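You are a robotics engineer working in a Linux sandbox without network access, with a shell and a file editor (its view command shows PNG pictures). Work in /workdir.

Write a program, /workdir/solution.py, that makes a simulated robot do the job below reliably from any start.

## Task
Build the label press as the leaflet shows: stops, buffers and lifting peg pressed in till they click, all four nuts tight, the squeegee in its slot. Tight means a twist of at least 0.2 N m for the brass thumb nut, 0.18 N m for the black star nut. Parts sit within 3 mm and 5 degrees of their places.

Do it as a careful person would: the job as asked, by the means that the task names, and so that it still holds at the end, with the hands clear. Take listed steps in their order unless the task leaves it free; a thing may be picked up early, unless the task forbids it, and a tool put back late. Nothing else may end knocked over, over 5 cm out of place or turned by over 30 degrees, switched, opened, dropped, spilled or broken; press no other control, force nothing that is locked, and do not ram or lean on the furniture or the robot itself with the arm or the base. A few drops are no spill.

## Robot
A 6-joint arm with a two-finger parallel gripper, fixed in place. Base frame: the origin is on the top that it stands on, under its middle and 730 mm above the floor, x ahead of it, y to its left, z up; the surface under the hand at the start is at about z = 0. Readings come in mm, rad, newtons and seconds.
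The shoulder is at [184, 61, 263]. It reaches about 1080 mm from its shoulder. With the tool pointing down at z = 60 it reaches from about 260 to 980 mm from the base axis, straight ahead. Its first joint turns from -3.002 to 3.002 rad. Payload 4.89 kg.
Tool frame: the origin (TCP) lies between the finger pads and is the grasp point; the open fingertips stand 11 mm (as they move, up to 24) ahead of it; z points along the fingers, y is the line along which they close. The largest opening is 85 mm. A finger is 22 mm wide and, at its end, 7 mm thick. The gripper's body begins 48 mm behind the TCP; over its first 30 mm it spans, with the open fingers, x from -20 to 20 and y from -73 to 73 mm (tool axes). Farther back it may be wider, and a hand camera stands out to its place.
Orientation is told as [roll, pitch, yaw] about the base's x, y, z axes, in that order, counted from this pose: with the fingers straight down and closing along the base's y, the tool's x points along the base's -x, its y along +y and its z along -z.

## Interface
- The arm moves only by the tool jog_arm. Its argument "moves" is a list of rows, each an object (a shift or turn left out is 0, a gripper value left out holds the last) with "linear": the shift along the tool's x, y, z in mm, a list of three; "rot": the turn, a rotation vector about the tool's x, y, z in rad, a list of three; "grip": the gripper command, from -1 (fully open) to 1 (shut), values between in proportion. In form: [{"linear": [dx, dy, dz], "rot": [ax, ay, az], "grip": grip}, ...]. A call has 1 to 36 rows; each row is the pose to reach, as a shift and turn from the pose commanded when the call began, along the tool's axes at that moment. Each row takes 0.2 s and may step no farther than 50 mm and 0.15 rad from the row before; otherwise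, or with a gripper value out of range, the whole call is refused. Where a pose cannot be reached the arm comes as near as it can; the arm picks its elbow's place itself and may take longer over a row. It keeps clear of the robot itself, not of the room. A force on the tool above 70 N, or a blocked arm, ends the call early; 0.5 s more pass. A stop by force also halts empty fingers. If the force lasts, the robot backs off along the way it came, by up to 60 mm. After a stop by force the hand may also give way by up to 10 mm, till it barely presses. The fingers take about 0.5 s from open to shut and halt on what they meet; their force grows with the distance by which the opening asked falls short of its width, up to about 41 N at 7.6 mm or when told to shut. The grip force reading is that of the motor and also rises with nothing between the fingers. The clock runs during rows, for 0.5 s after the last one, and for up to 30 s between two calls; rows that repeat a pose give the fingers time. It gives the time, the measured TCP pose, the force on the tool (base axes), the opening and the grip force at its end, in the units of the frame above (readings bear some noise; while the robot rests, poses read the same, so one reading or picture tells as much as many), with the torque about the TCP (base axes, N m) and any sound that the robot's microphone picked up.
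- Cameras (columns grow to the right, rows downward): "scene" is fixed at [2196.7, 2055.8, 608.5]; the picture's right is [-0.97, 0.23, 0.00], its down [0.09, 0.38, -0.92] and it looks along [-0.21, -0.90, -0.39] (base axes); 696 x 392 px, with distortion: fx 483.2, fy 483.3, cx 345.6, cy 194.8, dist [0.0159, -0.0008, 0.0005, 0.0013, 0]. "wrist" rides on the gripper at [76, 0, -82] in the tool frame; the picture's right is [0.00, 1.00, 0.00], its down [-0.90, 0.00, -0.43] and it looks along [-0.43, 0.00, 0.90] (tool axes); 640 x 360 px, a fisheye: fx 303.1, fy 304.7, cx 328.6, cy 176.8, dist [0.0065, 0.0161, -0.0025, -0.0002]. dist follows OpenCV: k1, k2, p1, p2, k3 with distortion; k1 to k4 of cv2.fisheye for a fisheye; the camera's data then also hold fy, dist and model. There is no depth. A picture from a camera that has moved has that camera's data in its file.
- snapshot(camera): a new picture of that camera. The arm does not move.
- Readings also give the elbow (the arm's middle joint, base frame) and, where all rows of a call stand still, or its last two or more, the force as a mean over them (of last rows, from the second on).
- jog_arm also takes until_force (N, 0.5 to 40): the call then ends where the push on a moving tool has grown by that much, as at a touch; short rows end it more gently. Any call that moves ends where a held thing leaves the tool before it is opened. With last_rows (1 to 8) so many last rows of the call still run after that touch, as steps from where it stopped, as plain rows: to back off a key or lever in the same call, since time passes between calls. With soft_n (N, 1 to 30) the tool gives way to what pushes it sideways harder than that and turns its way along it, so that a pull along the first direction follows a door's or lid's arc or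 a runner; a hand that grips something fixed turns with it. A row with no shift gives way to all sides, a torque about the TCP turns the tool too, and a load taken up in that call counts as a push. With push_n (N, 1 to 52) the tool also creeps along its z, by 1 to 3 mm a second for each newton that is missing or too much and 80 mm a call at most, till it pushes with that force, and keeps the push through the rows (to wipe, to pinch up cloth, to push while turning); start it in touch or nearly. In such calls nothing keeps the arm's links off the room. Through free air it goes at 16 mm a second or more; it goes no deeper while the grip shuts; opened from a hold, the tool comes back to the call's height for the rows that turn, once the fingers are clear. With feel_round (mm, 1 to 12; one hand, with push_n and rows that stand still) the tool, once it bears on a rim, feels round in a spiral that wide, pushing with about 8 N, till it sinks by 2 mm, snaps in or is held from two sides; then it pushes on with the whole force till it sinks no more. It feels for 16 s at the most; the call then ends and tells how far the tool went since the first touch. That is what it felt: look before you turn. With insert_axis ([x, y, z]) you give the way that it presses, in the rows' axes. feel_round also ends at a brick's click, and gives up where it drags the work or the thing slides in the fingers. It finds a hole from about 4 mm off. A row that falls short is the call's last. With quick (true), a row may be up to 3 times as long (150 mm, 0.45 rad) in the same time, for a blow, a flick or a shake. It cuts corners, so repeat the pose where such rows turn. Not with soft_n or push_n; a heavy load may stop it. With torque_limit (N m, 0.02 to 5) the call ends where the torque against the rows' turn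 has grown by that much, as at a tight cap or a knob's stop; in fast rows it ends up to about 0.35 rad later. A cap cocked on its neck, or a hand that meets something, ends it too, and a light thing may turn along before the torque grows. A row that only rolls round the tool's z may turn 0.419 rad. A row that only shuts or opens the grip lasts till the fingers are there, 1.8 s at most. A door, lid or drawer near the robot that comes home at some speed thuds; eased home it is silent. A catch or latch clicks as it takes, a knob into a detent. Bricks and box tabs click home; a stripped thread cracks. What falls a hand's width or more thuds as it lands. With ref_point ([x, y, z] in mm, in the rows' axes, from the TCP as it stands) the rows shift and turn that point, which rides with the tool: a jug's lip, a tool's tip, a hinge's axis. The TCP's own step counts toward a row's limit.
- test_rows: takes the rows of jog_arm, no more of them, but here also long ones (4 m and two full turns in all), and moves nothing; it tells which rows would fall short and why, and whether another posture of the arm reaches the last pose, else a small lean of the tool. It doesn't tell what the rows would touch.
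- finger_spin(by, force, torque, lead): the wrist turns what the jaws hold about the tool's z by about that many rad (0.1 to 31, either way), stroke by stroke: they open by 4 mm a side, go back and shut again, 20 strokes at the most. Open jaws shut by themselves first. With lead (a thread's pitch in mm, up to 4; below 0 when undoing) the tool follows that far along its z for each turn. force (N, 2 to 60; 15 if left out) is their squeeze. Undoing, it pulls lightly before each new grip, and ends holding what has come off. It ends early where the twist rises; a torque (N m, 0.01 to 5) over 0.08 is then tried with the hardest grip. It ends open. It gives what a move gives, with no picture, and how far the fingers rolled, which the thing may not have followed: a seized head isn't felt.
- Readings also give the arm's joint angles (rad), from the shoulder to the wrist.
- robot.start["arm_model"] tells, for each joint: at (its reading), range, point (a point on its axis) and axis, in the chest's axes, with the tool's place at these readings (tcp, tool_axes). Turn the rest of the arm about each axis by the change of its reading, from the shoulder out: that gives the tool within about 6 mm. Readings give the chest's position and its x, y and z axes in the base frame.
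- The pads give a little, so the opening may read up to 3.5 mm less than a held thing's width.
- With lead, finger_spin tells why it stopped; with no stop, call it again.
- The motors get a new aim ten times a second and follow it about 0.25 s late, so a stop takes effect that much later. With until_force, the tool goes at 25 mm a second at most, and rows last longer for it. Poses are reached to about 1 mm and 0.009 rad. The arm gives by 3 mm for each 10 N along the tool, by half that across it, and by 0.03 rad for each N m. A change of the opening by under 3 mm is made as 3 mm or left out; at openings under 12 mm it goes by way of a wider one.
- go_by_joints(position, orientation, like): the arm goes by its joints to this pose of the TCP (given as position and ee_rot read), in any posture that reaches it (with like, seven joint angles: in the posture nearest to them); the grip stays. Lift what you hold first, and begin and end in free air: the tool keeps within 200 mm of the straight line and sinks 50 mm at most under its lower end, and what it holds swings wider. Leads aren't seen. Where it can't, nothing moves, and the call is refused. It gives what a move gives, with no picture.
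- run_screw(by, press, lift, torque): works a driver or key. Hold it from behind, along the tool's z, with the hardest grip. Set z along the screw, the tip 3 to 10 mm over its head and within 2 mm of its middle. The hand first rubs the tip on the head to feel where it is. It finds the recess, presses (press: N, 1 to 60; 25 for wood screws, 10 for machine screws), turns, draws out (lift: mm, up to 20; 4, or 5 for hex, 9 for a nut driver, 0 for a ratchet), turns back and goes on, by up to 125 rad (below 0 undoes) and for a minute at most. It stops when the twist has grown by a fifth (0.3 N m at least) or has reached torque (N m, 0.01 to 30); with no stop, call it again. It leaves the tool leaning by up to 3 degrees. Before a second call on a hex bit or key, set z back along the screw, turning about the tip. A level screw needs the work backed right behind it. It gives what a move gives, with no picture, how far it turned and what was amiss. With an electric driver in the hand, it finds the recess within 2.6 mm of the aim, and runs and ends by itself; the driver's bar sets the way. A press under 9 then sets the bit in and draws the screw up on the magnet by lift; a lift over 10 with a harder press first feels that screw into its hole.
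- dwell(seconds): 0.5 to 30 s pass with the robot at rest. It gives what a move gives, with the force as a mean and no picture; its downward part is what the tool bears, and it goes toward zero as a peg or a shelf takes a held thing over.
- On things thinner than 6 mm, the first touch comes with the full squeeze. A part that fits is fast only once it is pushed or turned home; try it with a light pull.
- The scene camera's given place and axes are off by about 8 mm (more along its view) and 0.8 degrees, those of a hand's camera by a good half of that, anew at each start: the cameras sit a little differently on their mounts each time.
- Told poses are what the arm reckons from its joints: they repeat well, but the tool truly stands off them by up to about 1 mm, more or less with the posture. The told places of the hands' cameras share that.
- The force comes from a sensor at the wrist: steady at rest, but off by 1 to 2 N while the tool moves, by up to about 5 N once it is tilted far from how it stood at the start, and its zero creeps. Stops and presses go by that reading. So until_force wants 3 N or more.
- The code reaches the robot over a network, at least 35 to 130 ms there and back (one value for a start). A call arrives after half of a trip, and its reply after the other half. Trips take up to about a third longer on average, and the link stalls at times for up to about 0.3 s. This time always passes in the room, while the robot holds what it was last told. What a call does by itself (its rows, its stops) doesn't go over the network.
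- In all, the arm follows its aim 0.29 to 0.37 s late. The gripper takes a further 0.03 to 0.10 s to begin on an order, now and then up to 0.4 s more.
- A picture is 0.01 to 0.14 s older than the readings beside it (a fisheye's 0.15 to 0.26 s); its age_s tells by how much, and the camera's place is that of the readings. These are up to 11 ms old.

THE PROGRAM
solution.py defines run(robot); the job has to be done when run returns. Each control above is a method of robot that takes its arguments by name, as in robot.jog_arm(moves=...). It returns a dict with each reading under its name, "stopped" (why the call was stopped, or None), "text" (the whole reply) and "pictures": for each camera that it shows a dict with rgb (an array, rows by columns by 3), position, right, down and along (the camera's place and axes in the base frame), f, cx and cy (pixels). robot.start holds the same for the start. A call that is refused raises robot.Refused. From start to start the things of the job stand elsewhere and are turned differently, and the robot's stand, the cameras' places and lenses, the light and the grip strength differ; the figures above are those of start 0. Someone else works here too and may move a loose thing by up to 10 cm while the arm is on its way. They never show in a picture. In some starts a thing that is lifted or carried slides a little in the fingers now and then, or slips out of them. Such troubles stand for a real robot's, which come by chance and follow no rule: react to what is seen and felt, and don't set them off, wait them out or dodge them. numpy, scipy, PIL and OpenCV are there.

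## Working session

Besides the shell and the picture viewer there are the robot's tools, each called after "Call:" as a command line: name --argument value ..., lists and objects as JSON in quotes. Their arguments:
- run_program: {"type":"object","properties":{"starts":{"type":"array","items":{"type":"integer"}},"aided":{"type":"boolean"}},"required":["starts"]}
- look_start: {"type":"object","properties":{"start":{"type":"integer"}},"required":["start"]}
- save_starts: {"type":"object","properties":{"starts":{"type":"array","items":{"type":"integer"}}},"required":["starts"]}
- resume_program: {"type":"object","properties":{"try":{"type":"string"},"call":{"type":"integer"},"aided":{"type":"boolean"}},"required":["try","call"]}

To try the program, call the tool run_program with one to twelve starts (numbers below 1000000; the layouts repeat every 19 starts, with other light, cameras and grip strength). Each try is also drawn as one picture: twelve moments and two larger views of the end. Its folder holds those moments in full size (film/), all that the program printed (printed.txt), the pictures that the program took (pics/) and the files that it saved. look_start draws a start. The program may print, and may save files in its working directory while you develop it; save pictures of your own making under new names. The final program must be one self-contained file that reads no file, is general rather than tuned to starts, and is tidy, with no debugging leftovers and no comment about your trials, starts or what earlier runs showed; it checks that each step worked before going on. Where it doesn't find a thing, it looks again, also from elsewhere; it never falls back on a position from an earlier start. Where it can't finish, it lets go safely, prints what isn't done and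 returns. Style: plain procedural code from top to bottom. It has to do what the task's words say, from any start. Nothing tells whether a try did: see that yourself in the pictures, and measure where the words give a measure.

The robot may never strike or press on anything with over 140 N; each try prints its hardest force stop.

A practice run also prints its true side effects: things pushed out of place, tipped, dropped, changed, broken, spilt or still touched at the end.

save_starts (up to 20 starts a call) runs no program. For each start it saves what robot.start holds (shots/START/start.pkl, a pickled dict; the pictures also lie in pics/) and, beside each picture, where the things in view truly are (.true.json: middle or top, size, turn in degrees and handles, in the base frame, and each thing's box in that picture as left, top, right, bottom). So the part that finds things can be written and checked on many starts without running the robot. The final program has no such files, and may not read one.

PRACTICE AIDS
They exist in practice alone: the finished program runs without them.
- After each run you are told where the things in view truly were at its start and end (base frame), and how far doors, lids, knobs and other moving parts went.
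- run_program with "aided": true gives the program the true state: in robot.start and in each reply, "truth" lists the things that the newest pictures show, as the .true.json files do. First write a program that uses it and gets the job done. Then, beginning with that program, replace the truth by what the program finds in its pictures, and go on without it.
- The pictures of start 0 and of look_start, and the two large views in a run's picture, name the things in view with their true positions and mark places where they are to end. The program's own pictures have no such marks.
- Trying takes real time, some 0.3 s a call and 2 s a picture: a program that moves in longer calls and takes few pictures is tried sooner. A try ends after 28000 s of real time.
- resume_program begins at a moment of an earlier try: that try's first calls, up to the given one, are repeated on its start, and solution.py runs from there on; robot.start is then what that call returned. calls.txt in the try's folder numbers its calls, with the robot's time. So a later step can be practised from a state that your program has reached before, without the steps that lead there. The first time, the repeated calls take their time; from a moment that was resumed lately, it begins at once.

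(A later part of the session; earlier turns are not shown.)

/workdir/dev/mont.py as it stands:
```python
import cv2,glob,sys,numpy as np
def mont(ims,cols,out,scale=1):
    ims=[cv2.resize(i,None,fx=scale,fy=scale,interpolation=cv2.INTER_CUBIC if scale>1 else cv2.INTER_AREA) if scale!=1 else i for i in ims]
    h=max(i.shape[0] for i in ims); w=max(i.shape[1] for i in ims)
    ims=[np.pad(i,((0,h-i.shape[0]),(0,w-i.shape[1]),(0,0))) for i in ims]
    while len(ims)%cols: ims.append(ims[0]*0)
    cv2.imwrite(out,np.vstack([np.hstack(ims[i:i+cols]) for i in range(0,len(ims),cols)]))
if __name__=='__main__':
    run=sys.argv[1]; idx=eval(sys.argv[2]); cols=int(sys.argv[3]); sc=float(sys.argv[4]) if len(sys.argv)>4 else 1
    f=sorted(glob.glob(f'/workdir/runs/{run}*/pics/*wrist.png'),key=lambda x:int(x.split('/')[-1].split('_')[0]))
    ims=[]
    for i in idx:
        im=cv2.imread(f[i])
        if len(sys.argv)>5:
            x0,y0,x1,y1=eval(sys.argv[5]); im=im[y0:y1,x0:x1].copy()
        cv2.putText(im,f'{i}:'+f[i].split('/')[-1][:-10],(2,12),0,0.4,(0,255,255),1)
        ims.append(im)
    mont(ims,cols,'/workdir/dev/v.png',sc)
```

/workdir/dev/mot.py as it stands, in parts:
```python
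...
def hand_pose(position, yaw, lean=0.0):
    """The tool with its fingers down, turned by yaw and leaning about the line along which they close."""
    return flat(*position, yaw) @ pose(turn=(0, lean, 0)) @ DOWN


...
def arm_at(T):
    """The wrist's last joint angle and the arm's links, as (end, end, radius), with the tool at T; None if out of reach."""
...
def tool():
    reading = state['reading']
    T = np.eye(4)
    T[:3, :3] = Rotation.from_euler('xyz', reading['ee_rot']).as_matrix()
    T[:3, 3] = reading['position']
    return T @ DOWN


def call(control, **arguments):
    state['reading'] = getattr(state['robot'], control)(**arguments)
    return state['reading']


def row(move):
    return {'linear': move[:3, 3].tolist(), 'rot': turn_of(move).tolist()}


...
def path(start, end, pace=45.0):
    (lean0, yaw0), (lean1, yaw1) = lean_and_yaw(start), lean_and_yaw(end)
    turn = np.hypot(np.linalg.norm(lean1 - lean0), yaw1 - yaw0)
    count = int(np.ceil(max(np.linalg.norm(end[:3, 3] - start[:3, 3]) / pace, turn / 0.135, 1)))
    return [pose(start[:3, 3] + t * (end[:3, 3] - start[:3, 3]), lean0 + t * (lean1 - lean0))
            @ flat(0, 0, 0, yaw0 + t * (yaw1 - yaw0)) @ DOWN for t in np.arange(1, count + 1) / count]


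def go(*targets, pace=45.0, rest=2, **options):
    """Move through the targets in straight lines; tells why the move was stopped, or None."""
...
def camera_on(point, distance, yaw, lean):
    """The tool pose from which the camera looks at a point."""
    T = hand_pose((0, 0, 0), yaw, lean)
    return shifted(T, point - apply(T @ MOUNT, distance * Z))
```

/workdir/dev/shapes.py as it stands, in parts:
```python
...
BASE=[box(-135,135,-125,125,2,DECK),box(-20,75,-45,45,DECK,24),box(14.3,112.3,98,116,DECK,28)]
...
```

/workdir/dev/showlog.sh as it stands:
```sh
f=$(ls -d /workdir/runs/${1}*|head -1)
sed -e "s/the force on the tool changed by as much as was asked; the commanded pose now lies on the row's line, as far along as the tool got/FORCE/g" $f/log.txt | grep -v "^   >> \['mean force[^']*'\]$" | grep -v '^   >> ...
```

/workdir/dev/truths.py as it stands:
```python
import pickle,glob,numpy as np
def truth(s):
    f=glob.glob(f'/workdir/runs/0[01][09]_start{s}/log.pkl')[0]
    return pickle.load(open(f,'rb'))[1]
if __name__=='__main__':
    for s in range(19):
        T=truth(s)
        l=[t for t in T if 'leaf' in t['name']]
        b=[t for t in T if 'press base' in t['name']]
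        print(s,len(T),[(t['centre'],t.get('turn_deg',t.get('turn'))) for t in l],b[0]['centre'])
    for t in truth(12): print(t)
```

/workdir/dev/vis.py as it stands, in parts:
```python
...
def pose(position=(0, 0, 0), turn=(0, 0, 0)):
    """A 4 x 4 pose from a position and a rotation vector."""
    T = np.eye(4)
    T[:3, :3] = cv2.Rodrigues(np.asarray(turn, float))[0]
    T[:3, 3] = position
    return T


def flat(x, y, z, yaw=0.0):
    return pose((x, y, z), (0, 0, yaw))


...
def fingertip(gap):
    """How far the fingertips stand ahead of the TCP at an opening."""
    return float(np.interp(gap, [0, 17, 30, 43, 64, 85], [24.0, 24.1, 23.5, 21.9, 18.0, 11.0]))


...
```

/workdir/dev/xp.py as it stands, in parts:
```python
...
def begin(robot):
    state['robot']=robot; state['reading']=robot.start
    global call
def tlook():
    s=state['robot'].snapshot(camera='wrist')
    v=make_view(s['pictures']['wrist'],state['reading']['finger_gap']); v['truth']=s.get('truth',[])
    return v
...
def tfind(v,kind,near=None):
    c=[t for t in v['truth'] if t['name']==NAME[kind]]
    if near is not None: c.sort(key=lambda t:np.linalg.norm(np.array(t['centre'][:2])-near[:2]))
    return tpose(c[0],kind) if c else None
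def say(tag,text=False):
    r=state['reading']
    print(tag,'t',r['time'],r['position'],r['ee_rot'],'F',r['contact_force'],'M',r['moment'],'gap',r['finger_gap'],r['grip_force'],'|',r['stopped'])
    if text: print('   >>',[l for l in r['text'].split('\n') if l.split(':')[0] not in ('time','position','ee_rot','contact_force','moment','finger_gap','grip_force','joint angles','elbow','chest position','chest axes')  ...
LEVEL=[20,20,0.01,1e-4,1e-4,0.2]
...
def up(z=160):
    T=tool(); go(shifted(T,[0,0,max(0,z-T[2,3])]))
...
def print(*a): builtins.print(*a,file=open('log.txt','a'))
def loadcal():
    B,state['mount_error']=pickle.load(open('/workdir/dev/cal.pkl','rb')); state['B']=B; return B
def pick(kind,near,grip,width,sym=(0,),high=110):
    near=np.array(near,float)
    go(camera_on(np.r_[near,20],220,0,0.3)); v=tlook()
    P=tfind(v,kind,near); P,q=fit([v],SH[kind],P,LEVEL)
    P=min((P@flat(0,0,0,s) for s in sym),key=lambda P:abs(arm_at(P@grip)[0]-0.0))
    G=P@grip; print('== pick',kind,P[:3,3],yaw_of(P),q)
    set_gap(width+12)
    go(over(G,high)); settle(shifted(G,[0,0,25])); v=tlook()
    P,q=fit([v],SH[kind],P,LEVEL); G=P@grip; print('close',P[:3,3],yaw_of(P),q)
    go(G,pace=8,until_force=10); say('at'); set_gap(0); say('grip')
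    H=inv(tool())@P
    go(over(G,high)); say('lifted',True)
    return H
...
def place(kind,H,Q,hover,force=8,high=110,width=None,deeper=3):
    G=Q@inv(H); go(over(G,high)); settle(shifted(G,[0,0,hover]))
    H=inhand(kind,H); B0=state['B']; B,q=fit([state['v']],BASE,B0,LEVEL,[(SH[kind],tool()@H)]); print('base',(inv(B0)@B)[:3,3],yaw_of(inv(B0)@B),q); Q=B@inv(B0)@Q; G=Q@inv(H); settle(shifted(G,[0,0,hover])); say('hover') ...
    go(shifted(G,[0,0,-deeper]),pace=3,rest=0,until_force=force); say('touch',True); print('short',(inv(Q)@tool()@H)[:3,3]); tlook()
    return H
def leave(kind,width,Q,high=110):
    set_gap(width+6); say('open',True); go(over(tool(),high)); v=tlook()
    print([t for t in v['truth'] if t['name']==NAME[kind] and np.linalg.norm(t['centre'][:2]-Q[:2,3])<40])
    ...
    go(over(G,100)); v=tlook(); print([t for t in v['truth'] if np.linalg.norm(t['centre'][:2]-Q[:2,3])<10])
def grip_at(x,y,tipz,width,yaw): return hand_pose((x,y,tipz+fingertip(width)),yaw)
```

View /workdir/dev/v.png

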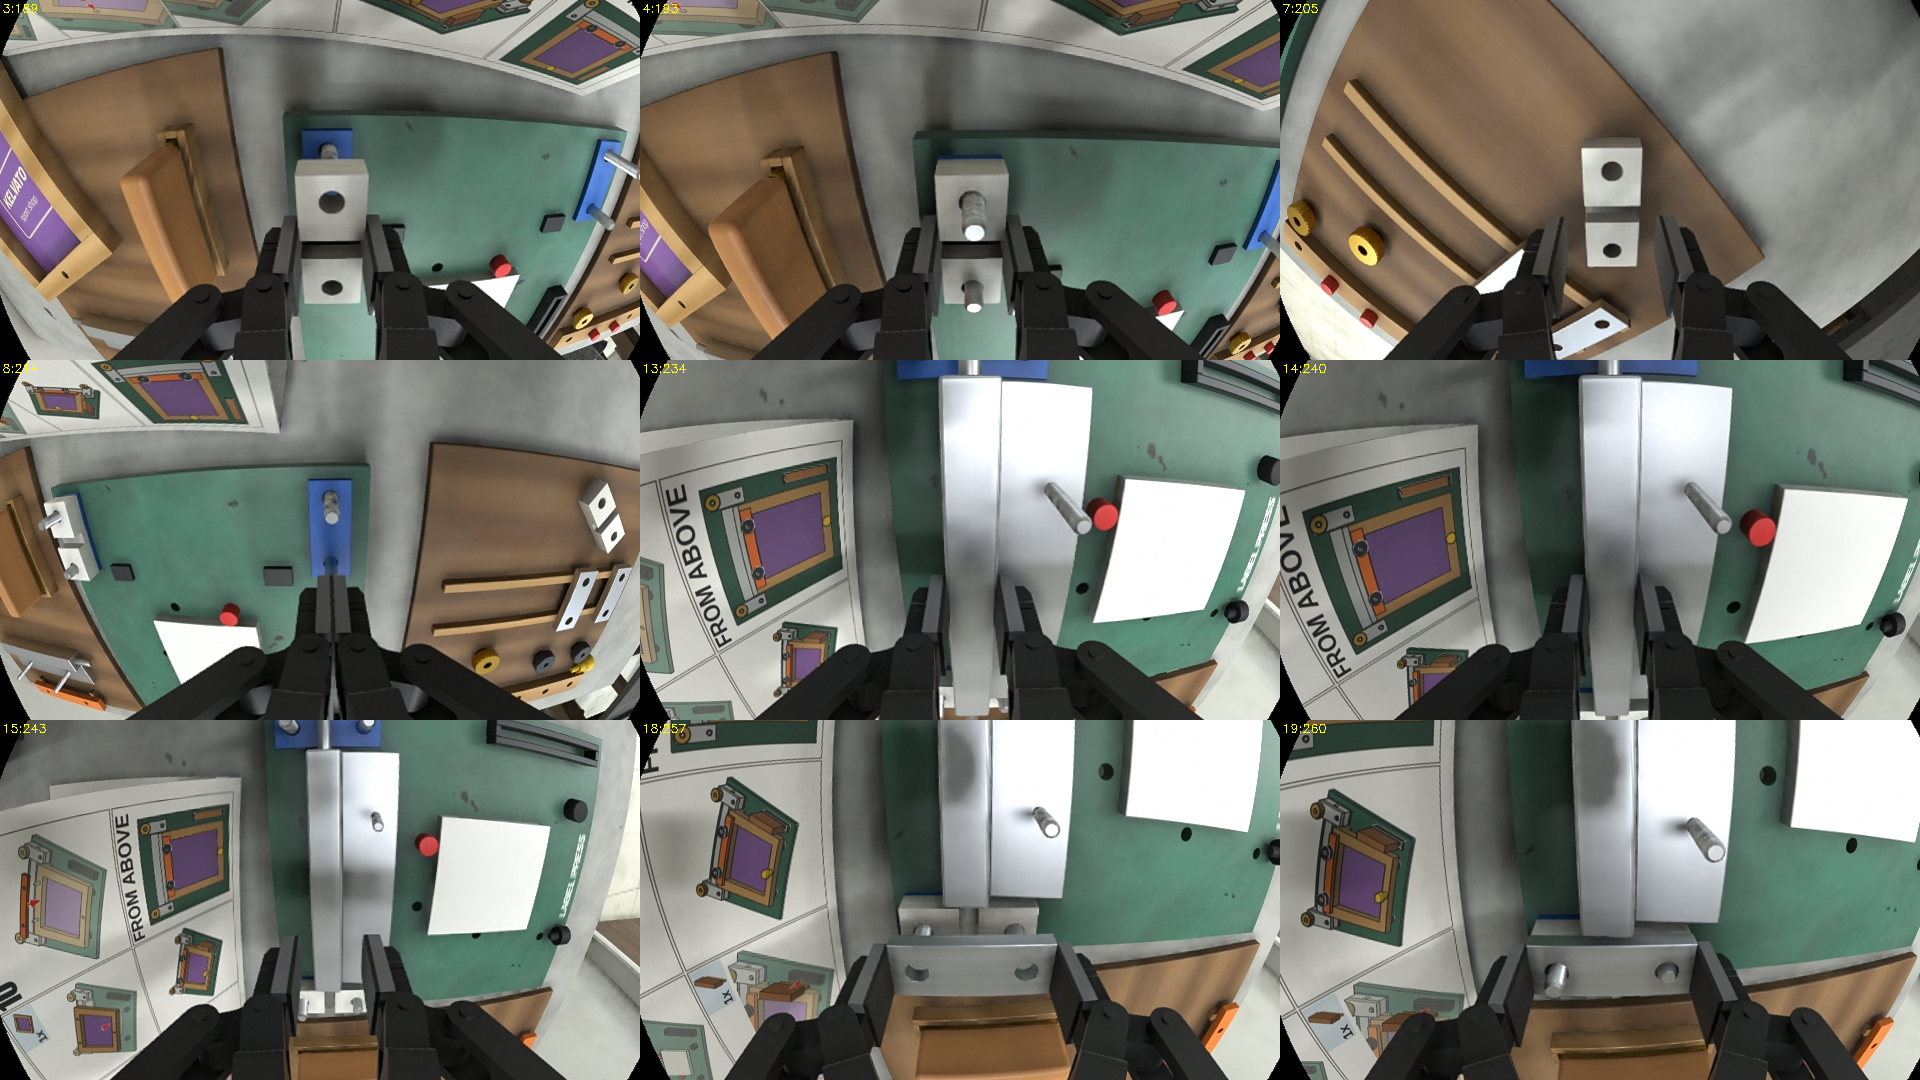

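```bash
cd /workdir/dev; python3 - <<'E'
s=open('xp.py').read()
s=s.replace("def pick(kind,near,grip,width,sym=(0,),high=110):","def pick(kind,near,grip,width,sym=(0,),high=110,guess=None):")
s=s.replace("P=tfind(v,kind,near); P,q","P=guess if guess is not None else tfind(v,kind,near); P,q")
s=s.replace("def grip_at(x,y,tipz,width,yaw): return hand_pose((x,y,tipz+fingertip(width)),yaw)","def grip_at(x,y,tipz,width,yaw,lean=0): return hand_pose((x,y,tipz),yaw,lean)@pose((0,0,-fingertip(width)))")
open('xp.py','w').write(s)
E
python3 - <<'E'
from truths import truth
for t in truth(15):
    if any(k in t['name'] for k in('nut','peg','leaf','box')): print(t)
E
cat > ../solution.py <<'E'
import sys; sys.path.insert(0,'/workdir/dev')
from xp import *
def run(robot):
    begin(robot); B=loadcal(); up(200); pi=np.pi
    go(hand_pose((400,-50,150),0))
    for p,yaw,lean in [((336,-6,35),0.84,0),((336,-6,35),-2.3,0),((340,-6,35),0.84,0),((346,-6,35),0.84,0),((300,-6,100),0,0),((300,-6,150),0,0),((260,-6,200),0,0),((260,-6,300),0,0),((270,-40,35),0,0.3),((270,-40,35),0,0.45),((270,-40,35),pi-.6,-0.3),((450,-400,35),0,0.8),((450,-400,35),0,-0.8),((450,-400,35),1.5,0.8),((450,-400,35),1.5,-0.8),((450,-400,35),-1.5,0.8),((450,-400,35),-1.5,-0.8),((450,-400,35),-3,0.8),((450,-400,35),-3,-0.8),((560,-100,35),-3,0.8),((560,-100,35),-3,-0.8)]:
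        T=hand_pose(p,yaw,lean); a=arm_at(T)
        rows=[row(inv(tool())@x) for x in path(tool(),T)]
        r=robot.test_rows(moves=rows)
        print(p,yaw,lean,None if a is None else (round(a[0],2),round(np.linalg.norm(a[1][0][1]-[60,0,263]))),list(r.keys()),r['text'][:400])
    H=pick('block',(336,-6),grip_at(0,0,4,26,0,0.2),26); Q=B@pose((-95,101,19))
    place('block',H,Q,37); leave('block',26,Q)
    H=pick('bar',(528,-620),grip_at(0,0,9.5,20,-pi/2),20,high=130); Q=B@pose((-95,0,18))
    place('bar',H,Q,20,high=130); leave('bar',20,Q,130)
    for y,u in((-9,-101),(51,101)):
        H=pick('keeper',(417,y),grip_at(0,0,1,66,-pi/2),66,high=120); Q=B@pose((-95,u,33.5))
        place('keeper',H,Q,22,high=120); leave('keeper',66,Q,120)
    H=pick('brass',(481,-92),grip_at(0,0,7,26,0),26,high=120,guess=flat(481,-92,9)); Q=B@pose((-117,-101,41.5))
    place('brass',H,Q,15,force=5,high=120)
    for k in range(4):
        call('finger_spin',by=25,lead=1.25,torque=0.3); say('spin',True); v=tlook(); print([t for t in v['truth'] if 'brass' in t['name']])
E
grep -n . ../runs/013_start15/calls.txt | sed -n '1,3p;160,175p'
```

```text
{'name': 'brass thumb nut', 'centre': [522.0, -152.0, 17.0], 'size': [26.0, 26.0, 16.0], 'yaw': -3.0, 'tilt': 0, 'foot_top_z': [9.0, 25.0]}
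{'name': 'brass thumb nut', 'centre': [481.0, -92.0, 17.0], 'size': [26.0, 26.0, 16.0], 'yaw': -129.0, 'tilt': 0, 'foot_top_z': [9.0, 25.0]}
{'name': 'black star nut', 'centre': [500.0, -9.0, 17.0], 'size': [26.0, 26.0, 16.0], 'yaw': 90.0, 'tilt': 0, 'foot_top_z': [9.0, 25.0]}
{'name': 'black star nut', 'centre': [500.0, 51.0, 17.0], 'size': [26.0, 26.0, 16.0], 'yaw': 90.0, 'tilt': 0, 'foot_top_z': [9.0, 25.0]}
{'name': 'yellow lifting peg', 'centre': [529.0, 69.0, 20.0], 'size': [22.0, 22.0, 34.0], 'yaw': 100.0, 'tilt': 93, 'foot_top_z': [8.0, 32.0]}
1:1 1.7 s jog_arm
2:2 4.1 s jog_arm
3:3 4.2 s snapshot
160:160 217.2 s jog_arm
161:161 217.3 s snapshot
162:162 219.1 s jog_arm
163:163 220.7 s jog_arm
164:164 220.7 s snapshot
165:165 223.9 s jog_arm
166:166 224.0 s snapshot
167:167 225.3 s jog_arm
168:168 227.9 s jog_arm
169:169 229.1 s jog_arm
170:170 230.4 s jog_arm
171:171 231.8 s jog_arm
172:172 231.9 s snapshot
173:173 233.0 s jog_arm
174:174 234.3 s jog_arm
175:175 235.9 s jog_arm
```

Call:
resume_program --try "013_start15" --call 163 --aided true

```text
start 15: the program crashed; ended at 229 s after 25 calls; force stops 0; side effects: none; picture: runs/014_start15/film.png
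truly, at the start (base frame, mm): press base middle [442.0, -339.0, 26.0], turned 90.0 degrees; blue shim middle [417.0, -129.0, 20.0], turned 90.0 degrees; white bearing block middle [314.0, -123.0, 16.0], turned 45.0 degrees; keeper plate middle [417.0, -9.0, 21.0], turned 90.0 degrees; blue shim middle [417.0, -69.0, 20.0], turned 90.0 degrees; white bearing block middle [336.0, -6.0, 16.0], turned -42.0 degrees; keeper plate middle [417.0, 51.0, 21.0], turned 90.0 degrees; hinge bar middle [528.0, -620.0, 31.0], turned 93.0 degrees; label screen middle [357.0, -720.0, 18.0], turned 121.0 degrees; orange clamp strip middle [595.0, -617.0, 21.0], turned 93.0 degrees; small squeegee middle [360.0, -523.0, 38.0], turned 93.0 degrees; red lay stop middle [562.0, -149.0, 22.0], turned 90.0 degrees; red lay stop middle [562.0, -105.0, 22.0], turned 90.0 degrees; red lay stop middle [562.0, -61.0, 22.0], turned 90.0 degrees; black buffer middle [562.0, -17.0, 23.0], turned 90.0 degrees; black buffer middle [562.0, 27.0, 23.0], turned 90.0 degrees
truly, at the end (base frame, mm): press base middle [442.0, -339.0, 26.0], turned 90.0 degrees; blue shim middle [347.0, -441.0, 17.0], turned 90.0 degrees; white bearing block middle [347.0, -441.0, 26.0], turned 90.0 degrees; keeper plate middle [417.0, -9.0, 21.0], turned 90.0 degrees; blue shim middle [347.0, -238.0, 17.0], turned 90.0 degrees; white bearing block middle [336.0, -6.0, 16.0], turned -42.0 degrees; keeper plate middle [417.0, 51.0, 21.0], turned 90.0 degrees; hinge bar middle [528.0, -620.0, 31.0], turned 93.0 degrees; label screen middle [357.0, -720.0, 18.0], turned 121.0 degrees; orange clamp strip middle [595.0, -617.0, 21.0], turned 93.0 degrees; small squeegee middle [360.0, -523.0, 38.0], turned 93.0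 degrees; red lay stop middle [414.0, -314.0, 15.0], turned 90.0 degrees; black buffer middle [561.0, -394.0, 23.0], turned 91.0 degrees; black buffer middle [546.0, -279.0, 16.0], turned 90.0 degrees; black star nut middle [500.0, -9.0, 17.0], turned 90.0 degrees; black star nut middle [500.0, 51.0, 17.0], turned 90.0 degrees
Traceback (most recent call last):
  File "solution.py", line 11, in run
    H=pick('block',(336,-6),grip_at(0,0,4,26,0,0.2),26); Q=B@pose((-95,101,19))
  File "/workdir/dev/xp.py", line 44, in pick
    P=min((P@flat(0,0,0,s) for s in sym),key=lambda P:abs(arm_at(P@grip)[0]-0.0))
  File "/workdir/dev/xp.py", line 44, in <lambda>
    P=min((P@flat(0,0,0,s) for s in sym),key=lambda P:abs(arm_at(P@grip)[0]-0.0))
                                                          ~~~~~~~~~~~~~~^^^
TypeError: 'NoneType' object is not subscriptable
```

```bash
bash /workdir/dev/showlog.sh 014 700
```

```text
(336, -6, 35) 0.84 0 (np.float64(-1.37), 142) ['stopped', 'text', 'would fall short', 'truth', 'pictures'] would fall short: row 7 (row 7: the arm would meet the robot's body; short by 11.0 mm and 0.07 rad; no clear posture reaches the last pose from here; it does with the tool turned by [-0.175, -0.192, 0.0] rad about the base axes)
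(336, -6, 35) -2.3 0 (np.float64(1.77), 142) ['stopped', 'text', 'would fall short', 'truth', 'pictures'] would fall short: row 18 (row 18: the arm would meet the robot's body; short by 11.0 mm and 0.175 rad; no clear posture reaches the last pose from here; it does with the tool turned by [0.175, 0.192, 0.0] rad about the base axes)
(340, -6, 35) 0.84 0 (np.float64(-1.36), 147) ['stopped', 'text', 'would fall short', 'truth', 'pictures'] would fall short: row 7 (row 7: the arm would meet the robot's body; short by 5.0 mm and 0.035 rad; no clear posture reaches the last pose from here; it does with the tool turned by [-0.175, -0.192, 0.0] rad about the base axes)
(346, -6, 35) 0.84 0 (np.float64(-1.35), 154) ['stopped', 'text', 'every row is in reach', 'truth', 'pictures'] every row is in reach
(300, -6, 100) 0 0 (np.float64(-0.62), 127) ['stopped', 'text', 'would fall short', 'truth', 'pictures'] would fall short: row 3 (row 3: the arm would meet the robot's body; short by 25.0 mm and 0.0 rad; no clear posture reaches the last pose from here; it does with the tool turned by [-0.192, 0.192, 0.0] rad about the base axes)
(300, -6, 150) 0 0 (np.float64(-0.62), 163) ['stopped', 'text', 'every row is in reach', 'truth', 'pictures'] every row is in reach
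(260, -6, 200) 0 0 (np.float64(-0.76), 186) ['stopped', 'text', 'every row is in reach', 'truth', 'pictures'] every row is in reach
(260, -6, 300) 0 0 (np.float64(-0.76), 283) ['stopped', 'text', 'every row is in reach', 'truth', 'pictures'] every row is in reach
(270, -40, 35) 0 0.3 (np.float64(-0.61), 156) ['stopped', 'text', 'every row is in reach', 'truth', 'pictures'] every row is in reach
(270, -40, 35) 0 0.45 (np.float64(-0.52), 198) ['stopped', 'text', 'every row is in reach', 'truth', 'pictures'] every row is in reach
(270, -40, 35) 2.541592653589793 -0.3 (np.float64(2.96), 155) ['stopped', 'text', 'would fall short', 'truth', 'pictures'] would fall short: row 24 (row 24: the arm would meet the robot's body; short by 5.0 mm and 4.677 rad; another posture of the arm reaches the last pose)
(450, -400, 35) 0 0.8 (np.float64(-0.63), 596) ['stopped', 'text', 'every row is in reach', 'truth', 'pictures'] every row is in reach
(450, -400, 35) 0 -0.8 (np.float64(-1.29), 346) ['stopped', 'text', 'every row is in reach', 'truth', 'pictures'] every row is in reach
(450, -400, 35) 1.5 0.8 (np.float64(-2.49), 378) ['stopped', 'text', 'every row is in reach', 'truth', 'pictures'] every row is in reach
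(450, -400, 35) 1.5 -0.8 (np.float64(-2.81), 600) ['stopped', 'text', 'every row is in reach', 'truth', 'pictures'] every row is in reach
(450, -400, 35) -1.5 0.8 (np.float64(0.25), 616) ['stopped', 'text', 'every row is in reach', 'truth', 'pictures'] every row is in reach
(450, -400, 35) -1.5 -0.8 (np.float64(0.49), 364) ['stopped', 'text', 'every row is in reach', 'truth', 'pictures'] every row is in reach
(450, -400, 35) -3 0.8 (np.float64(1.64), 364) ['stopped', 'text', 'every row is in reach', 'truth', 'pictures'] every row is in reach
(450, -400, 35) -3 -0.8 (np.float64(2.39), 577) ['stopped', 'text', 'every row is in reach', 'truth', 'pictures'] every row is in reach
(560, -100, 35) -3 0.8 (np.float64(2.43), 266) ['stopped', 'text', 'every row is in reach', 'truth', 'pictures'] every row is in reach
(560, -100, 35) -3 -0.8 (np.float64(2.81), 589) ['stopped', 'text', 'every row is in reach', 'truth', 'pictures'] every row is in reach
```

```bash
cd /workdir; cat > solution.py <<'E'
import sys; sys.path.insert(0,'/workdir/dev')
from xp import *
def run(robot):
    begin(robot); B=loadcal(); up(200); pi=np.pi
    H=pick('block',(336,-6),grip_at(0,0,4,26,0,0.2),26,guess=flat(336,-6,9,0.845)); Q=B@pose((-95,101,19))
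    place('block',H,Q,37); leave('block',26,Q)
    H=pick('bar',(528,-620),grip_at(0,0,9.5,20,-pi/2),20,high=130); Q=B@pose((-95,0,18))
    place('bar',H,Q,20,high=130); leave('bar',20,Q,130)
    for y,u in((-9,-101),(51,101)):
        H=pick('keeper',(417,y),grip_at(0,0,1,66,-pi/2),66,high=120); Q=B@pose((-95,u,33.5))
        place('keeper',H,Q,22,high=120); leave('keeper',66,Q,120)
    H=pick('brass',(481,-92),grip_at(0,0,7,26,0),26,high=120,guess=flat(481,-92,9)); Q=B@pose((-117,-101,41.5))
    place('brass',H,Q,15,force=5,high=120)
    for k in range(4):
        call('finger_spin',by=25,lead=1.25,torque=0.3); say('spin',True); v=tlook(); print([t for t in v['truth'] if 'brass' in t['name']])
E
```

```text
(no output)
```

Call:
resume_program --try "013_start15" --call 163 --aided true

```text
start 15: the program ran to its end; ended at 525 s after 103 calls; force stops 0; side effects: none; picture: runs/015_start15/film.png
truly, at the start (base frame, mm): press base middle [442.0, -339.0, 26.0], turned 90.0 degrees; blue shim middle [417.0, -129.0, 20.0], turned 90.0 degrees; white bearing block middle [314.0, -123.0, 16.0], turned 45.0 degrees; keeper plate middle [417.0, -9.0, 21.0], turned 90.0 degrees; blue shim middle [417.0, -69.0, 20.0], turned 90.0 degrees; white bearing block middle [336.0, -6.0, 16.0], turned -42.0 degrees; keeper plate middle [417.0, 51.0, 21.0], turned 90.0 degrees; hinge bar middle [528.0, -620.0, 31.0], turned 93.0 degrees; label screen middle [357.0, -720.0, 18.0], turned 121.0 degrees; orange clamp strip middle [595.0, -617.0, 21.0], turned 93.0 degrees; small squeegee middle [360.0, -523.0, 38.0], turned 93.0 degrees; red lay stop middle [562.0, -149.0, 22.0], turned 90.0 degrees; red lay stop middle [562.0, -105.0, 22.0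], turned 90.0 degrees; red lay stop middle [562.0, -61.0, 22.0], turned 90.0 degrees; black buffer middle [562.0, -17.0, 23.0], turned 90.0 degrees; black buffer middle [562.0, 27.0, 23.0], turned 90.0 degrees
truly, at the end (base frame, mm): press base middle [441.0, -338.0, 26.0], turned 90.0 degrees; blue shim middle [345.0, -439.0, 16.0], turned 90.0 degrees; white bearing block middle [345.0, -439.0, 26.0], turned 90.0 degrees; keeper plate middle [345.0, -438.0, 38.0], turned 89.0 degrees; blue shim middle [347.0, -237.0, 16.0], turned 90.0 degrees; white bearing block middle [347.0, -237.0, 26.0], turned -90.0 degrees; keeper plate middle [346.0, -236.0, 37.0], turned 90.0 degrees; hinge bar middle [364.0, -338.0, 41.0], turned 90.0 degrees; label screen middle [357.0, -720.0, 18.0], turned 121.0 degrees; orange clamp strip middle [595.0, -617.0, 21.0], turned 93.0 degrees; small squeegee middle [360.0, -523.0, 38.0], turned 93.0 degrees; red lay stop middle [413.0, -313.0, 15.0], turned 90.0 degrees; black buffer middle [559.0, -394.0, 23.0], turned 91.0 degrees; brass thumb nut middle [323.0, -438.0, 50.0], turned -146.0 degrees; black star nut middle [500.0, -9.0, 17.0], turned 90.0 degrees; yellow lifting peg middle [526.0, 69.0, 20.0], turned 179.0 degrees
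truly, parts that move: white proof box left lid wing turns from 90 (shut) to 0 (open) degrees: 0 at the start, 0 to 0 on the way, 0 at the end
```

```bash
bash /workdir/dev/showlog.sh 015 700
```

```text
== pick block [335.97  -6.6    9.  ] 0.8439524132124999 0.8805970149253731
close [335.74  -5.92   9.  ] 0.8467405151930155 0.9854368932038835
grip t 234.8 [339.5, -2.7, 36.1] [0.0, 0.195, 0.85] F [-0.4, -0.6, -0.7] M [0.06, -0.05, 0.0] gap 25.9 36.1 | None
in hand [ 0.47  0.   -0.  ] [0. 0. 0.] 0.8881578947368421
base [0.69 0.3  0.  ] 3.470825300740861e-05 0.6511627906976745
aim [ 351.12 -238.87   46.11] miss [ 0.46 -0.29 36.78] [-0. -0.  0.]
touch t 245.4 [351.6, -239.1, 46.0] [-0.002, 0.192, 0.005] F [-0.1, -0.6, 0.0] M [0.07, 0.0, 0.0] gap 25.9 35.7 | stopped in row 14: FORCE
short [ 0.56 -0.29 -0.12]
[{'name': 'white bearing block', 'centre': [347.0, -239.0, 26.0], 'size': [26.0, 66.0, 15.0], 'yaw': -90.0, 'tilt': 0, 'foot_top_z': [19.0, 34.0]}]
== pick bar [ 509.47 -620.63    9.  ] 0.048435356023513516 0.625
close [ 509.6  -620.97    9.  ] 0.04545667727129404 0.675392670157068
grip t 261.5 [509.2, -621.3, 42.4] [0.002, 0.002, -1.524] F [-0.2, 1.1, 0.0] M [-0.23, -0.05, 0.02] gap 20.0 35.9 | None
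in hand [ 0.09 -0.43 -0.04] [-0.01  0.    0.  ] 0.8726114649681529
base [ 0.68  0.14 -0.  ] 0.0002237318844685656 0.7413249211356467
aim [ 346.27 -339.58   51.44] miss [ 0.25  0.52 20.26] [0.   0.01 0.  ]
touch t 272.8 [346.9, -339.7, 52.1] [0.007, 0.004, -1.571] F [-0.2, -0.1, -2.1] M [-0.02, -0.01, 0.01] gap 20.0 35.5 | stopped in row 8: FORCE
short [ 0.75 -0.38  0.66]
[{'name': 'hinge bar', 'centre': [365.0, -339.0, 41.0], 'size': [222.0, 55.0, 44.0], 'yaw': 90.0, 'tilt': 1, 'foot_top_z': [18.0, 63.0]}]
== pick keeper [416.86  -9.89  17.  ] 0.0009161122483942921 1.0
close [417.16  -9.61  17.  ] -0.004440614838895136 0.7384615384615385
grip t 292.3 [417.4, -9.9, 34.9] [-0.002, 0.002, -1.578] F [-0.1, -0.2, 0.2] M [0.02, -0.01, 0.01] gap 65.9 35.5 | None
in hand [ 0.63  0.03 -0.03] [0.   0.   0.01] 0.806060606060606
base [ 0.46  0.46 -0.  ] -0.00142692903280741 0.7111111111111111
aim [ 346.2  -440.19   51.43] miss [-0.22  0.23 22.07] [0. 0. 0.]
touch t 307.1 [345.9, -440.5, 51.2] [-0.002, 0.003, -1.576] F [0.2, -0.6, 0.7] M [0.05, 0.04, 0.01] gap 65.9 35.9 | stopped in row 9: FORCE
short [-0.32 -0.27 -0.23]
[{'name': 'keeper plate', 'centre': [347.0, -440.0, 37.0], 'size': [26.0, 66.0, 8.0], 'yaw': 90.0, 'tilt': 0, 'foot_top_z': [33.0, 41.0]}]
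== pick keeper [416.8   50.61  17.  ] 0.0035579635855474434 0.9821428571428571
close [417.24  50.34  17.  ] 0.0035671105819311782 0.7333333333333333
grip t 325.9 [417.1, 50.3, 35.8] [0.006, 0.005, -1.57] F [0.0, -0.2, 0.1] M [0.02, 0.0, 0.0] gap 65.9 35.6 | None
in hand [ 0.23 -0.53  0.01] [ 0. -0. -0.] 0.70625
base [ 0.68  0.   -0.  ] 0.0008444833470547379 0.7546468401486989
aim [ 346.24 -238.07   52.29] miss [ 0.63 -0.12 21.81] [-0.  0. -0.]
touch t 337.1 [346.1, -237.9, 52.0] [0.004, 0.0, -1.569] F [-1.0, 0.0, 2.8] M [0.09, -0.16, 0.02] gap 65.9 35.5 | stopped in row 9: FORCE
short [-0.17  0.09 -0.29]
[{'name': 'keeper plate', 'centre': [346.0, -238.0, 37.0], 'size': [26.0, 66.0, 8.0], 'yaw': 90.0, 'tilt': 0, 'foot_top_z': [33.0, 41.0]}]
== pick brass [480.63 -92.42   9.  ] -6.383195297236395e-05 0.8181818181818182
close [480.84 -92.1    9.  ] -0.00024641383004706083 0.8924731182795699
grip t 352.2 [480.4, -91.8, 39.8] [0.0, 0.005, 0.004] F [-0.5, -0.4, -0.2] M [0.03, -0.09, -0.01] gap 25.5 36.1 | None
in hand [ 0.08  0.66 -0.  ] [-0.  0.  0.] 0.855072463768116
base [ 0.07  0.61 -0.  ] -0.0006999422439421783 0.6055776892430279
aim [ 323.68 -440.2    72.3 ] miss [-0.53 -0.12 15.3 ] [-0.  0.  0.]
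touch t 361.1 [324.0, -440.1, 79.7] [0.002, 0.007, 0.009] F [-0.2, -0.2, 0.8] M [0.03, -0.03, -0.02] gap 25.5 36.1 | stopped in row 5: FORCE
short [0.17 0.14 7.4 ]
spin t 426.0 [324.2, -439.9, 74.8] [-0.002, 0.012, 2.28] F [-0.3, -0.3, -0.2] M [0.03, -0.06, -0.01] gap 38.5 0.2 | None
   >> ['mean force: [-0.21, -0.27, -0.12]', 'fingers rolled: 19.722', 'strokes: 7']
[]
spin t 489.0 [323.5, -439.0, 70.5] [0.0, 0.01, 2.287] F [-0.1, -0.4, 0.3] M [0.05, -0.02, 0.0] gap 38.5 0.1 | None
   >> ['mean force: [-0.02, -0.35, 0.3]', 'fingers rolled: 15.708', 'strokes: 6']
[]
spin t 513.4 [323.0, -438.5, 69.8] [0.006, 0.002, -2.319] F [0.1, -0.4, -0.1] M [0.05, -0.01, 0.0] gap 38.5 0.1 | the twist at the wrist rose to the torque asked for
   >> ['mean force: [0.07, -0.56, -0.09]', 'fingers rolled: 2.217', 'strokes: 3', 'stopped: the twist at the wrist rose to the torque asked for']
[{'name': 'brass thumb nut', 'centre': [324.0, -438.0, 50.0], 'size': [26.0, 26.0, 16.0], 'yaw': -146.0, 'tilt': 0, 'foot_top_z': [41.0, 58.0]}]
spin t 525.3 [322.7, -438.3, 69.8] [0.002, 0.002, -2.33] F [-0.1, -0.9, 0.0] M [0.14, -0.02, 0.0] gap 38.5 0.0 | the twist at the wrist rose to the torque asked for
   >> ['mean force: [-0.13, -0.77, 0.0]', 'fingers rolled: 0.0', 'strokes: 2', 'stopped: the twist at the wrist rose to the torque asked for']
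[{'name': 'brass thumb nut', 'centre': [323.0, -438.0, 50.0], 'size': [26.0, 26.0, 16.0], 'yaw': -146.0, 'tilt': 0, 'foot_top_z': [41.0, 58.0]}]
```

```bash
cd /workdir; tail -2 runs/015_start15/calls.txt; cat > solution.py <<'E'
import sys; sys.path.insert(0,'/workdir/dev')
from xp import *
def run(robot):
    begin(robot); B=loadcal(); up(200); pi=np.pi
    go(camera_on(B[:3,3],260,0,0.3)); v=tlook(); B,q=fit([v],BASE,B,LEVEL,reaches=(6,4,2.5,1.5)); state['B']=B
    H=pick('brass',(522,-152),grip_at(0,0,8,26,0),26,high=120,guess=flat(522,-152,9)); Q=B@pose((-117,101,41.5))
    place('brass',H,Q,15,force=5,high=120)
    for k in range(4):
        call('finger_spin',by=31,lead=1.25,torque=0.3); say('spin',True)
        if state['reading']['stopped']: break
    up(200)
    go(camera_on(B[:3,3],260,0,0.3)); v=tlook(); B,q=fit([v],BASE,B,LEVEL,reaches=(6,4,2.5,1.5)); state['B']=B
    H=pick('screen',(357,-720),grip_at(0,-74,4,22,0),22,high=140,guess=flat(357,-720,9,np.radians(31))); Q=B@pose((20,0,26.5))
    go(hand_pose((500,-500,150),0)); v=tlook(); print([t for t in v['truth'] if 'screen' in t['name']])
    place('screen',H,Q,42,high=140); leave('screen',22,Q,140)
    H=pick('strip',(595,-617),grip_at(0,0,1,20,-pi/2),20,high=140,guess=flat(595,-617,17,np.radians(3))); Q=B@pose((-64,0,44))
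    place('strip',H,Q,24,high=140); leave('strip',20,Q,140)
    H=pick('star',(500,-9),grip_at(0,0,8,26,0),26,high=140,guess=flat(500,-9,9)); Q=B@pose((-64,45,52))
    place('star',H,Q,16,force=5,high=140)
    for k in range(4):
        call('finger_spin',by=31,lead=1.0,torque=0.3); say('spin',True)
        if state['reading']['stopped']: break
    leave('star',26,Q,140)
    H=pick('squeegee',(360,-523),grip_at(0,0,40,16,0),16,high=170,guess=flat(360,-523,9,np.radians(3))); Q=B@pose((63.3,107,14))
    place('squeegee',H,Q,20,high=170,deeper=3); leave('squeegee',16,Q,170)
    for yaw in (0,-1.57,-3): go(camera_on(B[:3,3]+[0,0,30],230,yaw,0.2)); v=tlook()
    print(v['truth'])
E
```

```text
265 525.3 s finger_spin
266 525.4 s snapshot
```

Call:
resume_program --try "015_start15" --call 266 --aided true

```text
start 15: the program ran to its end; ended at 997 s after 116 calls; force stops 0; side effects: none; picture: runs/016_start15/film.png
truly, at the start (base frame, mm): press base middle [442.0, -339.0, 26.0], turned 90.0 degrees; blue shim middle [417.0, -129.0, 20.0], turned 90.0 degrees; white bearing block middle [314.0, -123.0, 16.0], turned 45.0 degrees; keeper plate middle [417.0, -9.0, 21.0], turned 90.0 degrees; blue shim middle [417.0, -69.0, 20.0], turned 90.0 degrees; white bearing block middle [336.0, -6.0, 16.0], turned -42.0 degrees; keeper plate middle [417.0, 51.0, 21.0], turned 90.0 degrees; hinge bar middle [528.0, -620.0, 31.0], turned 93.0 degrees; label screen middle [357.0, -720.0, 18.0], turned 121.0 degrees; orange clamp strip middle [595.0, -617.0, 21.0], turned 93.0 degrees; small squeegee middle [360.0, -523.0, 38.0], turned 93.0 degrees; red lay stop middle [562.0, -149.0, 22.0], turned 90.0 degrees; red lay stop middle [562.0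, -105.0, 22.0], turned 90.0 degrees; red lay stop middle [562.0, -61.0, 22.0], turned 90.0 degrees; black buffer middle [562.0, -17.0, 23.0], turned 90.0 degrees; black buffer middle [562.0, 27.0, 23.0], turned 90.0 degrees
truly, at the end (base frame, mm): press base middle [441.0, -338.0, 26.0], turned 89.0 degrees; white bearing block middle [345.0, -438.0, 26.0], turned 90.0 degrees; keeper plate middle [345.0, -437.0, 38.0], turned 89.0 degrees; blue shim middle [348.0, -236.0, 17.0], turned 90.0 degrees; white bearing block middle [347.0, -236.0, 26.0], turned -91.0 degrees; keeper plate middle [347.0, -235.0, 38.0], turned 89.0 degrees; hinge bar middle [364.0, -337.0, 41.0], turned 90.0 degrees; label screen middle [461.0, -338.0, 36.0], turned 89.0 degrees; orange clamp strip middle [377.0, -337.0, 49.0], turned 89.0 degrees; small squeegee middle [511.0, -194.0, 25.0], turned -94.0 degrees; red lay stop middle [562.0, -105.0, 22.0], turned 90.0 degrees; red lay stop middle [562.0, -61.0, 22.0], turned 90.0 degrees; black buffer middle [559.0, -394.0, 23.0], turned 90.0 degrees; brass thumb nut middle [325.0, -235.0, 50.0], turned -167.0 degrees; black star nut middle [378.0, -292.0, 61.0], turned 80.0 degrees; black star nut middle [500.0, 51.0, 17.0], turned 90.0 degrees
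truly, parts that move: white proof box left lid wing turns from 90 (shut) to 0 (open) degrees: 0 at the start, 0 to 0 on the way, 0 at the end
```

```bash
bash /workdir/dev/showlog.sh 016 2500; cd /workdir; ls runs/016_start15/pics/*wrist.png | wc -l
```

```text
== pick brass [ 521.84 -152.43    9.  ] -5.211734935462956e-05 0.7924528301886793
close [ 521.99 -152.2     9.  ] -0.0002541644412443402 0.8064516129032258
grip t 542.4 [521.4, -152.1, 40.7] [0.005, 0.0, 0.002] F [-0.2, -0.4, 0.5] M [0.06, 0.01, 0.01] gap 25.9 36.2 | None
in hand [-0.4   0.29 -0.01] [-0.  0.  0.] 0.8194444444444444
base [ 0.18 -0.1   0.  ] -0.0049018975607387485 0.5826771653543307
aim [ 324.28 -236.68   73.21] miss [-0.44 -0.06 14.99] [-0.  0.  0.]
touch t 554.5 [324.1, -236.7, 80.4] [0.002, 0.0, -0.005] F [0.2, -1.1, -2.3] M [0.01, -0.07, 0.02] gap 25.9 36.0 | stopped in row 5: FORCE
short [-0.24 -0.12  7.19]
spin t 621.0 [324.6, -236.1, 77.0] [-0.002, 0.0, 2.616] F [-0.1, -0.4, 0.0] M [0.05, -0.02, 0.01] gap 39.2 0.1 | None
   >> ['mean force: [-0.08, -0.41, -0.16]', 'fingers rolled: 19.373', 'strokes: 7']
spin t 683.2 [324.7, -235.6, 72.2] [0.01, 0.005, 2.62] F [-0.2, -1.0, -0.1] M [0.13, -0.04, 0.01] gap 38.9 0.1 | None
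   >> ['mean force: [-0.23, -0.83, -0.13]', 'fingers rolled: 15.708', 'strokes: 6']
spin t 719.7 [324.9, -235.5, 71.1] [0.001, -0.002, -2.134] F [-0.2, -0.8, 0.1] M [0.11, -0.05, 0.01] gap 39.6 0.1 | the twist at the wrist rose to the torque asked for
   >> ['mean force: [-0.26, -0.86, 0.05]', 'fingers rolled: 5.358', 'strokes: 4', 'stopped: the twist at the wrist rose to the torque asked for']
== pick screen [ 356.18 -720.22    9.  ] 0.5351785402428637 0.9036144578313253
close [ 356.1 -719.7    9. ] 0.5332777649138309 0.8474025974025974
grip t 737.7 [393.7, -783.2, 37.0] [0.002, -0.002, 0.536] F [-0.4, -0.8, 0.7] M [0.15, -0.07, 0.0] gap 21.8 35.4 | None
[{'name': 'label screen', 'centre': [503.0, -426.0, 130.0], 'size': [170.0, 190.0, 18.0], 'yaw': 90.0, 'tilt': 0, 'foot_top_z': [120.0, 139.0]}]
in hand [-0.23  1.2  -0.01] [0. 0. 0.] 0.8653846153846154
base [0.26 0.44 0.  ] -0.004300282163352863 0.17220543806646527
aim [ 460.07 -412.82   54.64] miss [-0.25  0.59 42.06] [0. 0. 0.]
touch t 752.1 [460.4, -413.4, 55.1] [0.0, -0.004, -0.007] F [-0.5, 0.4, 1.3] M [-0.06, 0.13, -0.07] gap 21.8 35.6 | stopped in row 15: FORCE
short [ 0.32 -0.59  0.44]
[{'name': 'label screen', 'centre': [461.0, -339.0, 36.0], 'size': [170.0, 190.0, 18.0], 'yaw': 90.0, 'tilt': 0, 'foot_top_z': [27.0, 45.0]}]
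== pick strip [ 594.43 -616.72   17.  ] 0.05145544535557627 0.8166666666666667
close [ 594.67 -617.17   17.  ] 0.04802198447786606 1.0
grip t 767.8 [594.6, -617.1, 42.2] [0.002, 0.002, -1.523] F [0.0, -0.7, 0.9] M [0.14, 0.0, 0.01] gap 20.0 35.6 | None
in hand [-0.22 -0.05  0.  ] [ 0. -0. -0.] 0.7945205479452054
base [-0.01  1.05  0.  ] -0.004330832526441688 0.2729591836734694
aim [ 376.43 -336.4    69.2 ] miss [ 0.22  0.31 24.  ] [-0. -0.  0.]
touch t 778.4 [376.0, -336.3, 88.2] [0.005, 0.0, -1.577] F [0.0, -2.0, 0.1] M [0.13, 0.0, -0.01] gap 20.0 35.5 | stopped in row 5: FORCE
short [-0.35  0.05 19.  ]
[{'name': 'orange clamp strip', 'centre': [377.0, -338.0, 49.0], 'size': [150.0, 20.0, 8.0], 'yaw': 89.0, 'tilt': 0, 'foot_top_z': [45.0, 53.0]}]
== pick star [500.08  -9.45   9.  ] 4.0177104195396125e-05 0.8431372549019608
close [499.85  -9.16   9.  ] 0.00015111991935608092 0.7252747252747253
grip t 797.7 [499.4, -9.6, 40.6] [-0.003, 0.002, 0.005] F [0.1, -0.7, 0.7] M [0.11, 0.01, 0.01] gap 25.9 36.2 | None
in hand [ 0.14 -0.1   0.02] [ 0. -0.  0.] 0.7307692307692307
base [0.1  0.45 0.  ] -0.003324140032569531 0.2928759894459103
aim [ 376.22 -292.51   83.58] miss [ 0.37  0.23 16.42] [ 0. -0. -0.]
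touch t 806.6 [376.7, -292.4, 90.5] [-0.003, 0.002, -0.004] F [0.1, -0.6, 1.0] M [0.1, 0.02, 0.03] gap 25.9 35.5 | stopped in row 6: FORCE
short [0.57 0.13 6.92]
spin t 872.4 [377.0, -293.8, 86.7] [0.0, -0.005, 2.616] F [0.1, -0.7, 0.0] M [0.09, 0.0, 0.01] gap 39.2 0.0 | None
   >> ['mean force: [0.31, -0.67, 0.08]', 'fingers rolled: 19.373', 'strokes: 7']
spin t 933.8 [376.8, -293.2, 83.9] [-0.003, 0.005, 2.623] F [0.5, -0.9, 0.0] M [0.14, 0.05, 0.0] gap 39.2 0.0 | None
   >> ['mean force: [0.27, -0.79, 0.11]', 'fingers rolled: 15.708', 'strokes: 6']
spin t 957.9 [376.9, -292.8, 83.5] [-0.002, 0.0, -2.498] F [0.2, -0.5, 0.5] M [0.08, 0.01, 0.0] gap 39.6 0.0 | the twist at the wrist rose to the torque asked for
   >> ['mean force: [0.12, -0.79, 0.22]', 'fingers rolled: 2.286', 'strokes: 3', 'stopped: the twist at the wrist rose to the torque asked for']
[{'name': 'black star nut', 'centre': [378.0, -292.0, 61.0], 'size': [26.0, 26.0, 16.0], 'yaw': 80.0, 'tilt': 0, 'foot_top_z': [53.0, 69.0]}]
== pick squeegee [ 359.81 -522.85    9.  ] 0.048005003258890955 0.85
close [ 361.37 -522.44    9.  ] 0.047312665824343 0.40789473684210525
grip t 975.5 [361.6, -521.9, 73.1] [0.005, 0.0, 0.04] F [-0.1, -1.3, 0.3] M [0.12, -0.03, 0.02] gap 15.9 35.6 | None
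in hand [ 1.29  0.5  -0.  ] [-0.    0.01 -0.01] 0.5543478260869565
base [-0.83  0.47  0.  ] -0.022113516149392855 0.26011560693641617
aim [ 504.2  -232.45   78.1 ] miss [-0.38  0.52 20.1 ] [ 0.  0. -0.]
touch t 984.7 [504.1, -232.6, 91.7] [0.009, -0.004, -0.028] F [0.5, -1.1, 0.2] M [0.1, 0.0, 0.02] gap 15.9 35.6 | stopped in row 5: FORCE
short [-0.16 -0.04 13.6 ]
[{'name': 'small squeegee', 'centre': [511.0, -194.0, 25.0], 'size': [16.0, 90.0, 58.0], 'yaw': -94.0, 'tilt': 104, 'foot_top_z': [9.0, 40.0]}]
[{'name': 'press base', 'centre': [441.0, -338.0, 26.0], 'size': [250.0, 270.0, 52.0], 'yaw': 89.0, 'tilt': 0, 'foot_top_z': [0.0, 52.0]}, {'name': 'white bearing block', 'centre': [345.0, -438.0, 26.0], 'size': [26.0, 66.0, 15.0], 'yaw': 90.0, 'tilt': 0, 'foot_top_z': [19.0, 34.0]}, {'name': 'keeper plate', 'centre': [345.0, -437.0, 38.0], 'size': [26.0, 66.0, 8.0], 'yaw': 89.0, 'tilt': 0, 'foot_top_z': [34.0, 42.0]}, {'name': 'blue shim', 'centre': [348.0, -236.0, 17.0], 'size': [26.0, 66.0, 5.0], 'yaw': 90.0, 'tilt': 0, 'foot_top_z': [14.0, 19.0]}, {'name': 'white bearing block', 'centre': [347.0, -236.0, 26.0], 'size': [26.0, 66.0, 15.0], 'yaw': -91.0, 'tilt': 0, 'foot_top_z': [19.0, 34.0]}, {'name': 'keeper plate', 'centre': [347.0, -235.0, 38.0], 'size': [26.0, 66.0, 8.0], 'yaw': 89.0, 'tilt': 0, 'foot_top_z': [34.0, 42.0]}, {'name': 'hinge bar', 'centre': [364.0, -337.0, 41.0], 'size': [222.0, 55.0, 44.0], 'yaw': 90.0, 'tilt': 0, 'foot_top_z': [19.0, 63.0]}, {'name': 'label screen', 'centre': [461.0, -338.0, 36.0], 'size': [170.0, 190.0, 18.0], 'yaw': 89.0, 'tilt': 0, 'foot_top_z': [27.0, 45.0]}, {'name': 'orange clamp strip', 'centre': [377.0, -337.0, 49.0], 'size': [150.0, 20.0, 8.0], 'yaw': 89.0, 'tilt': 0, 'foot_top_z': [45.0, 53.0]}, {'name': 'small squeegee',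 'centre': [511.0, -194.0, 25.0], 'size': [16.0, 90.0, 58.0], 'yaw': -94.0, 'tilt': 104, 'foot_top_z': [9.0, 40.0]}, {'name': 'red lay stop', 'centre': [562.0, -105.0, 22.0], 'size': [14.0, 14.0, 20.0], 'yaw': 90.0, 'tilt': 0, 'foot_top_z': [12.0, 32.0]}, {'name': 'red lay stop', 'centre': [562.0, -61.0, 22.0], 'size': [14.0, 14.0, 20.0], 'yaw': 90.0, 'tilt': 0, 'foot_top_z': [12.0, 32.0]}, {'name': 'black buffer', 'centre': [559.0, -394.0, 23.0], 'size': [18.0, 18.0, 22.0], 'yaw': 90.0, 'tilt': 91, 'foot_top_z': [10.0, 36.0]}, {'name': 'brass thumb nut', 'centre': [325.0, -235.0, 50.0], 'size': [26.0, 26.0, 16.0], 'yaw': -167.0, 'tilt': 0, 'foot_top_z': [42.0, 58.0]}, {'name': 'black star nut', 'centre': [378.0, -292.0, 61.0], 'size': [26.0, 26.0, 16.0], 'yaw': 80.0, 'tilt': 0, 'foot_top_z': [53.0, 69.0]}, {'name': 'black star nut', 'centre': [500.0, 51.0, 17.0], 'size': [26.0, 26.0, 16.0], 'yaw': 90.0, 'tilt': 0, 'foot_top_z': [9.0, 25.0]}]
31
```

```bash
cd /workdir; python3 dev/mont.py 016_start15 "[7,9,10,15,20,24,25,28,29]" 3 1
```

```text
(no output)
```

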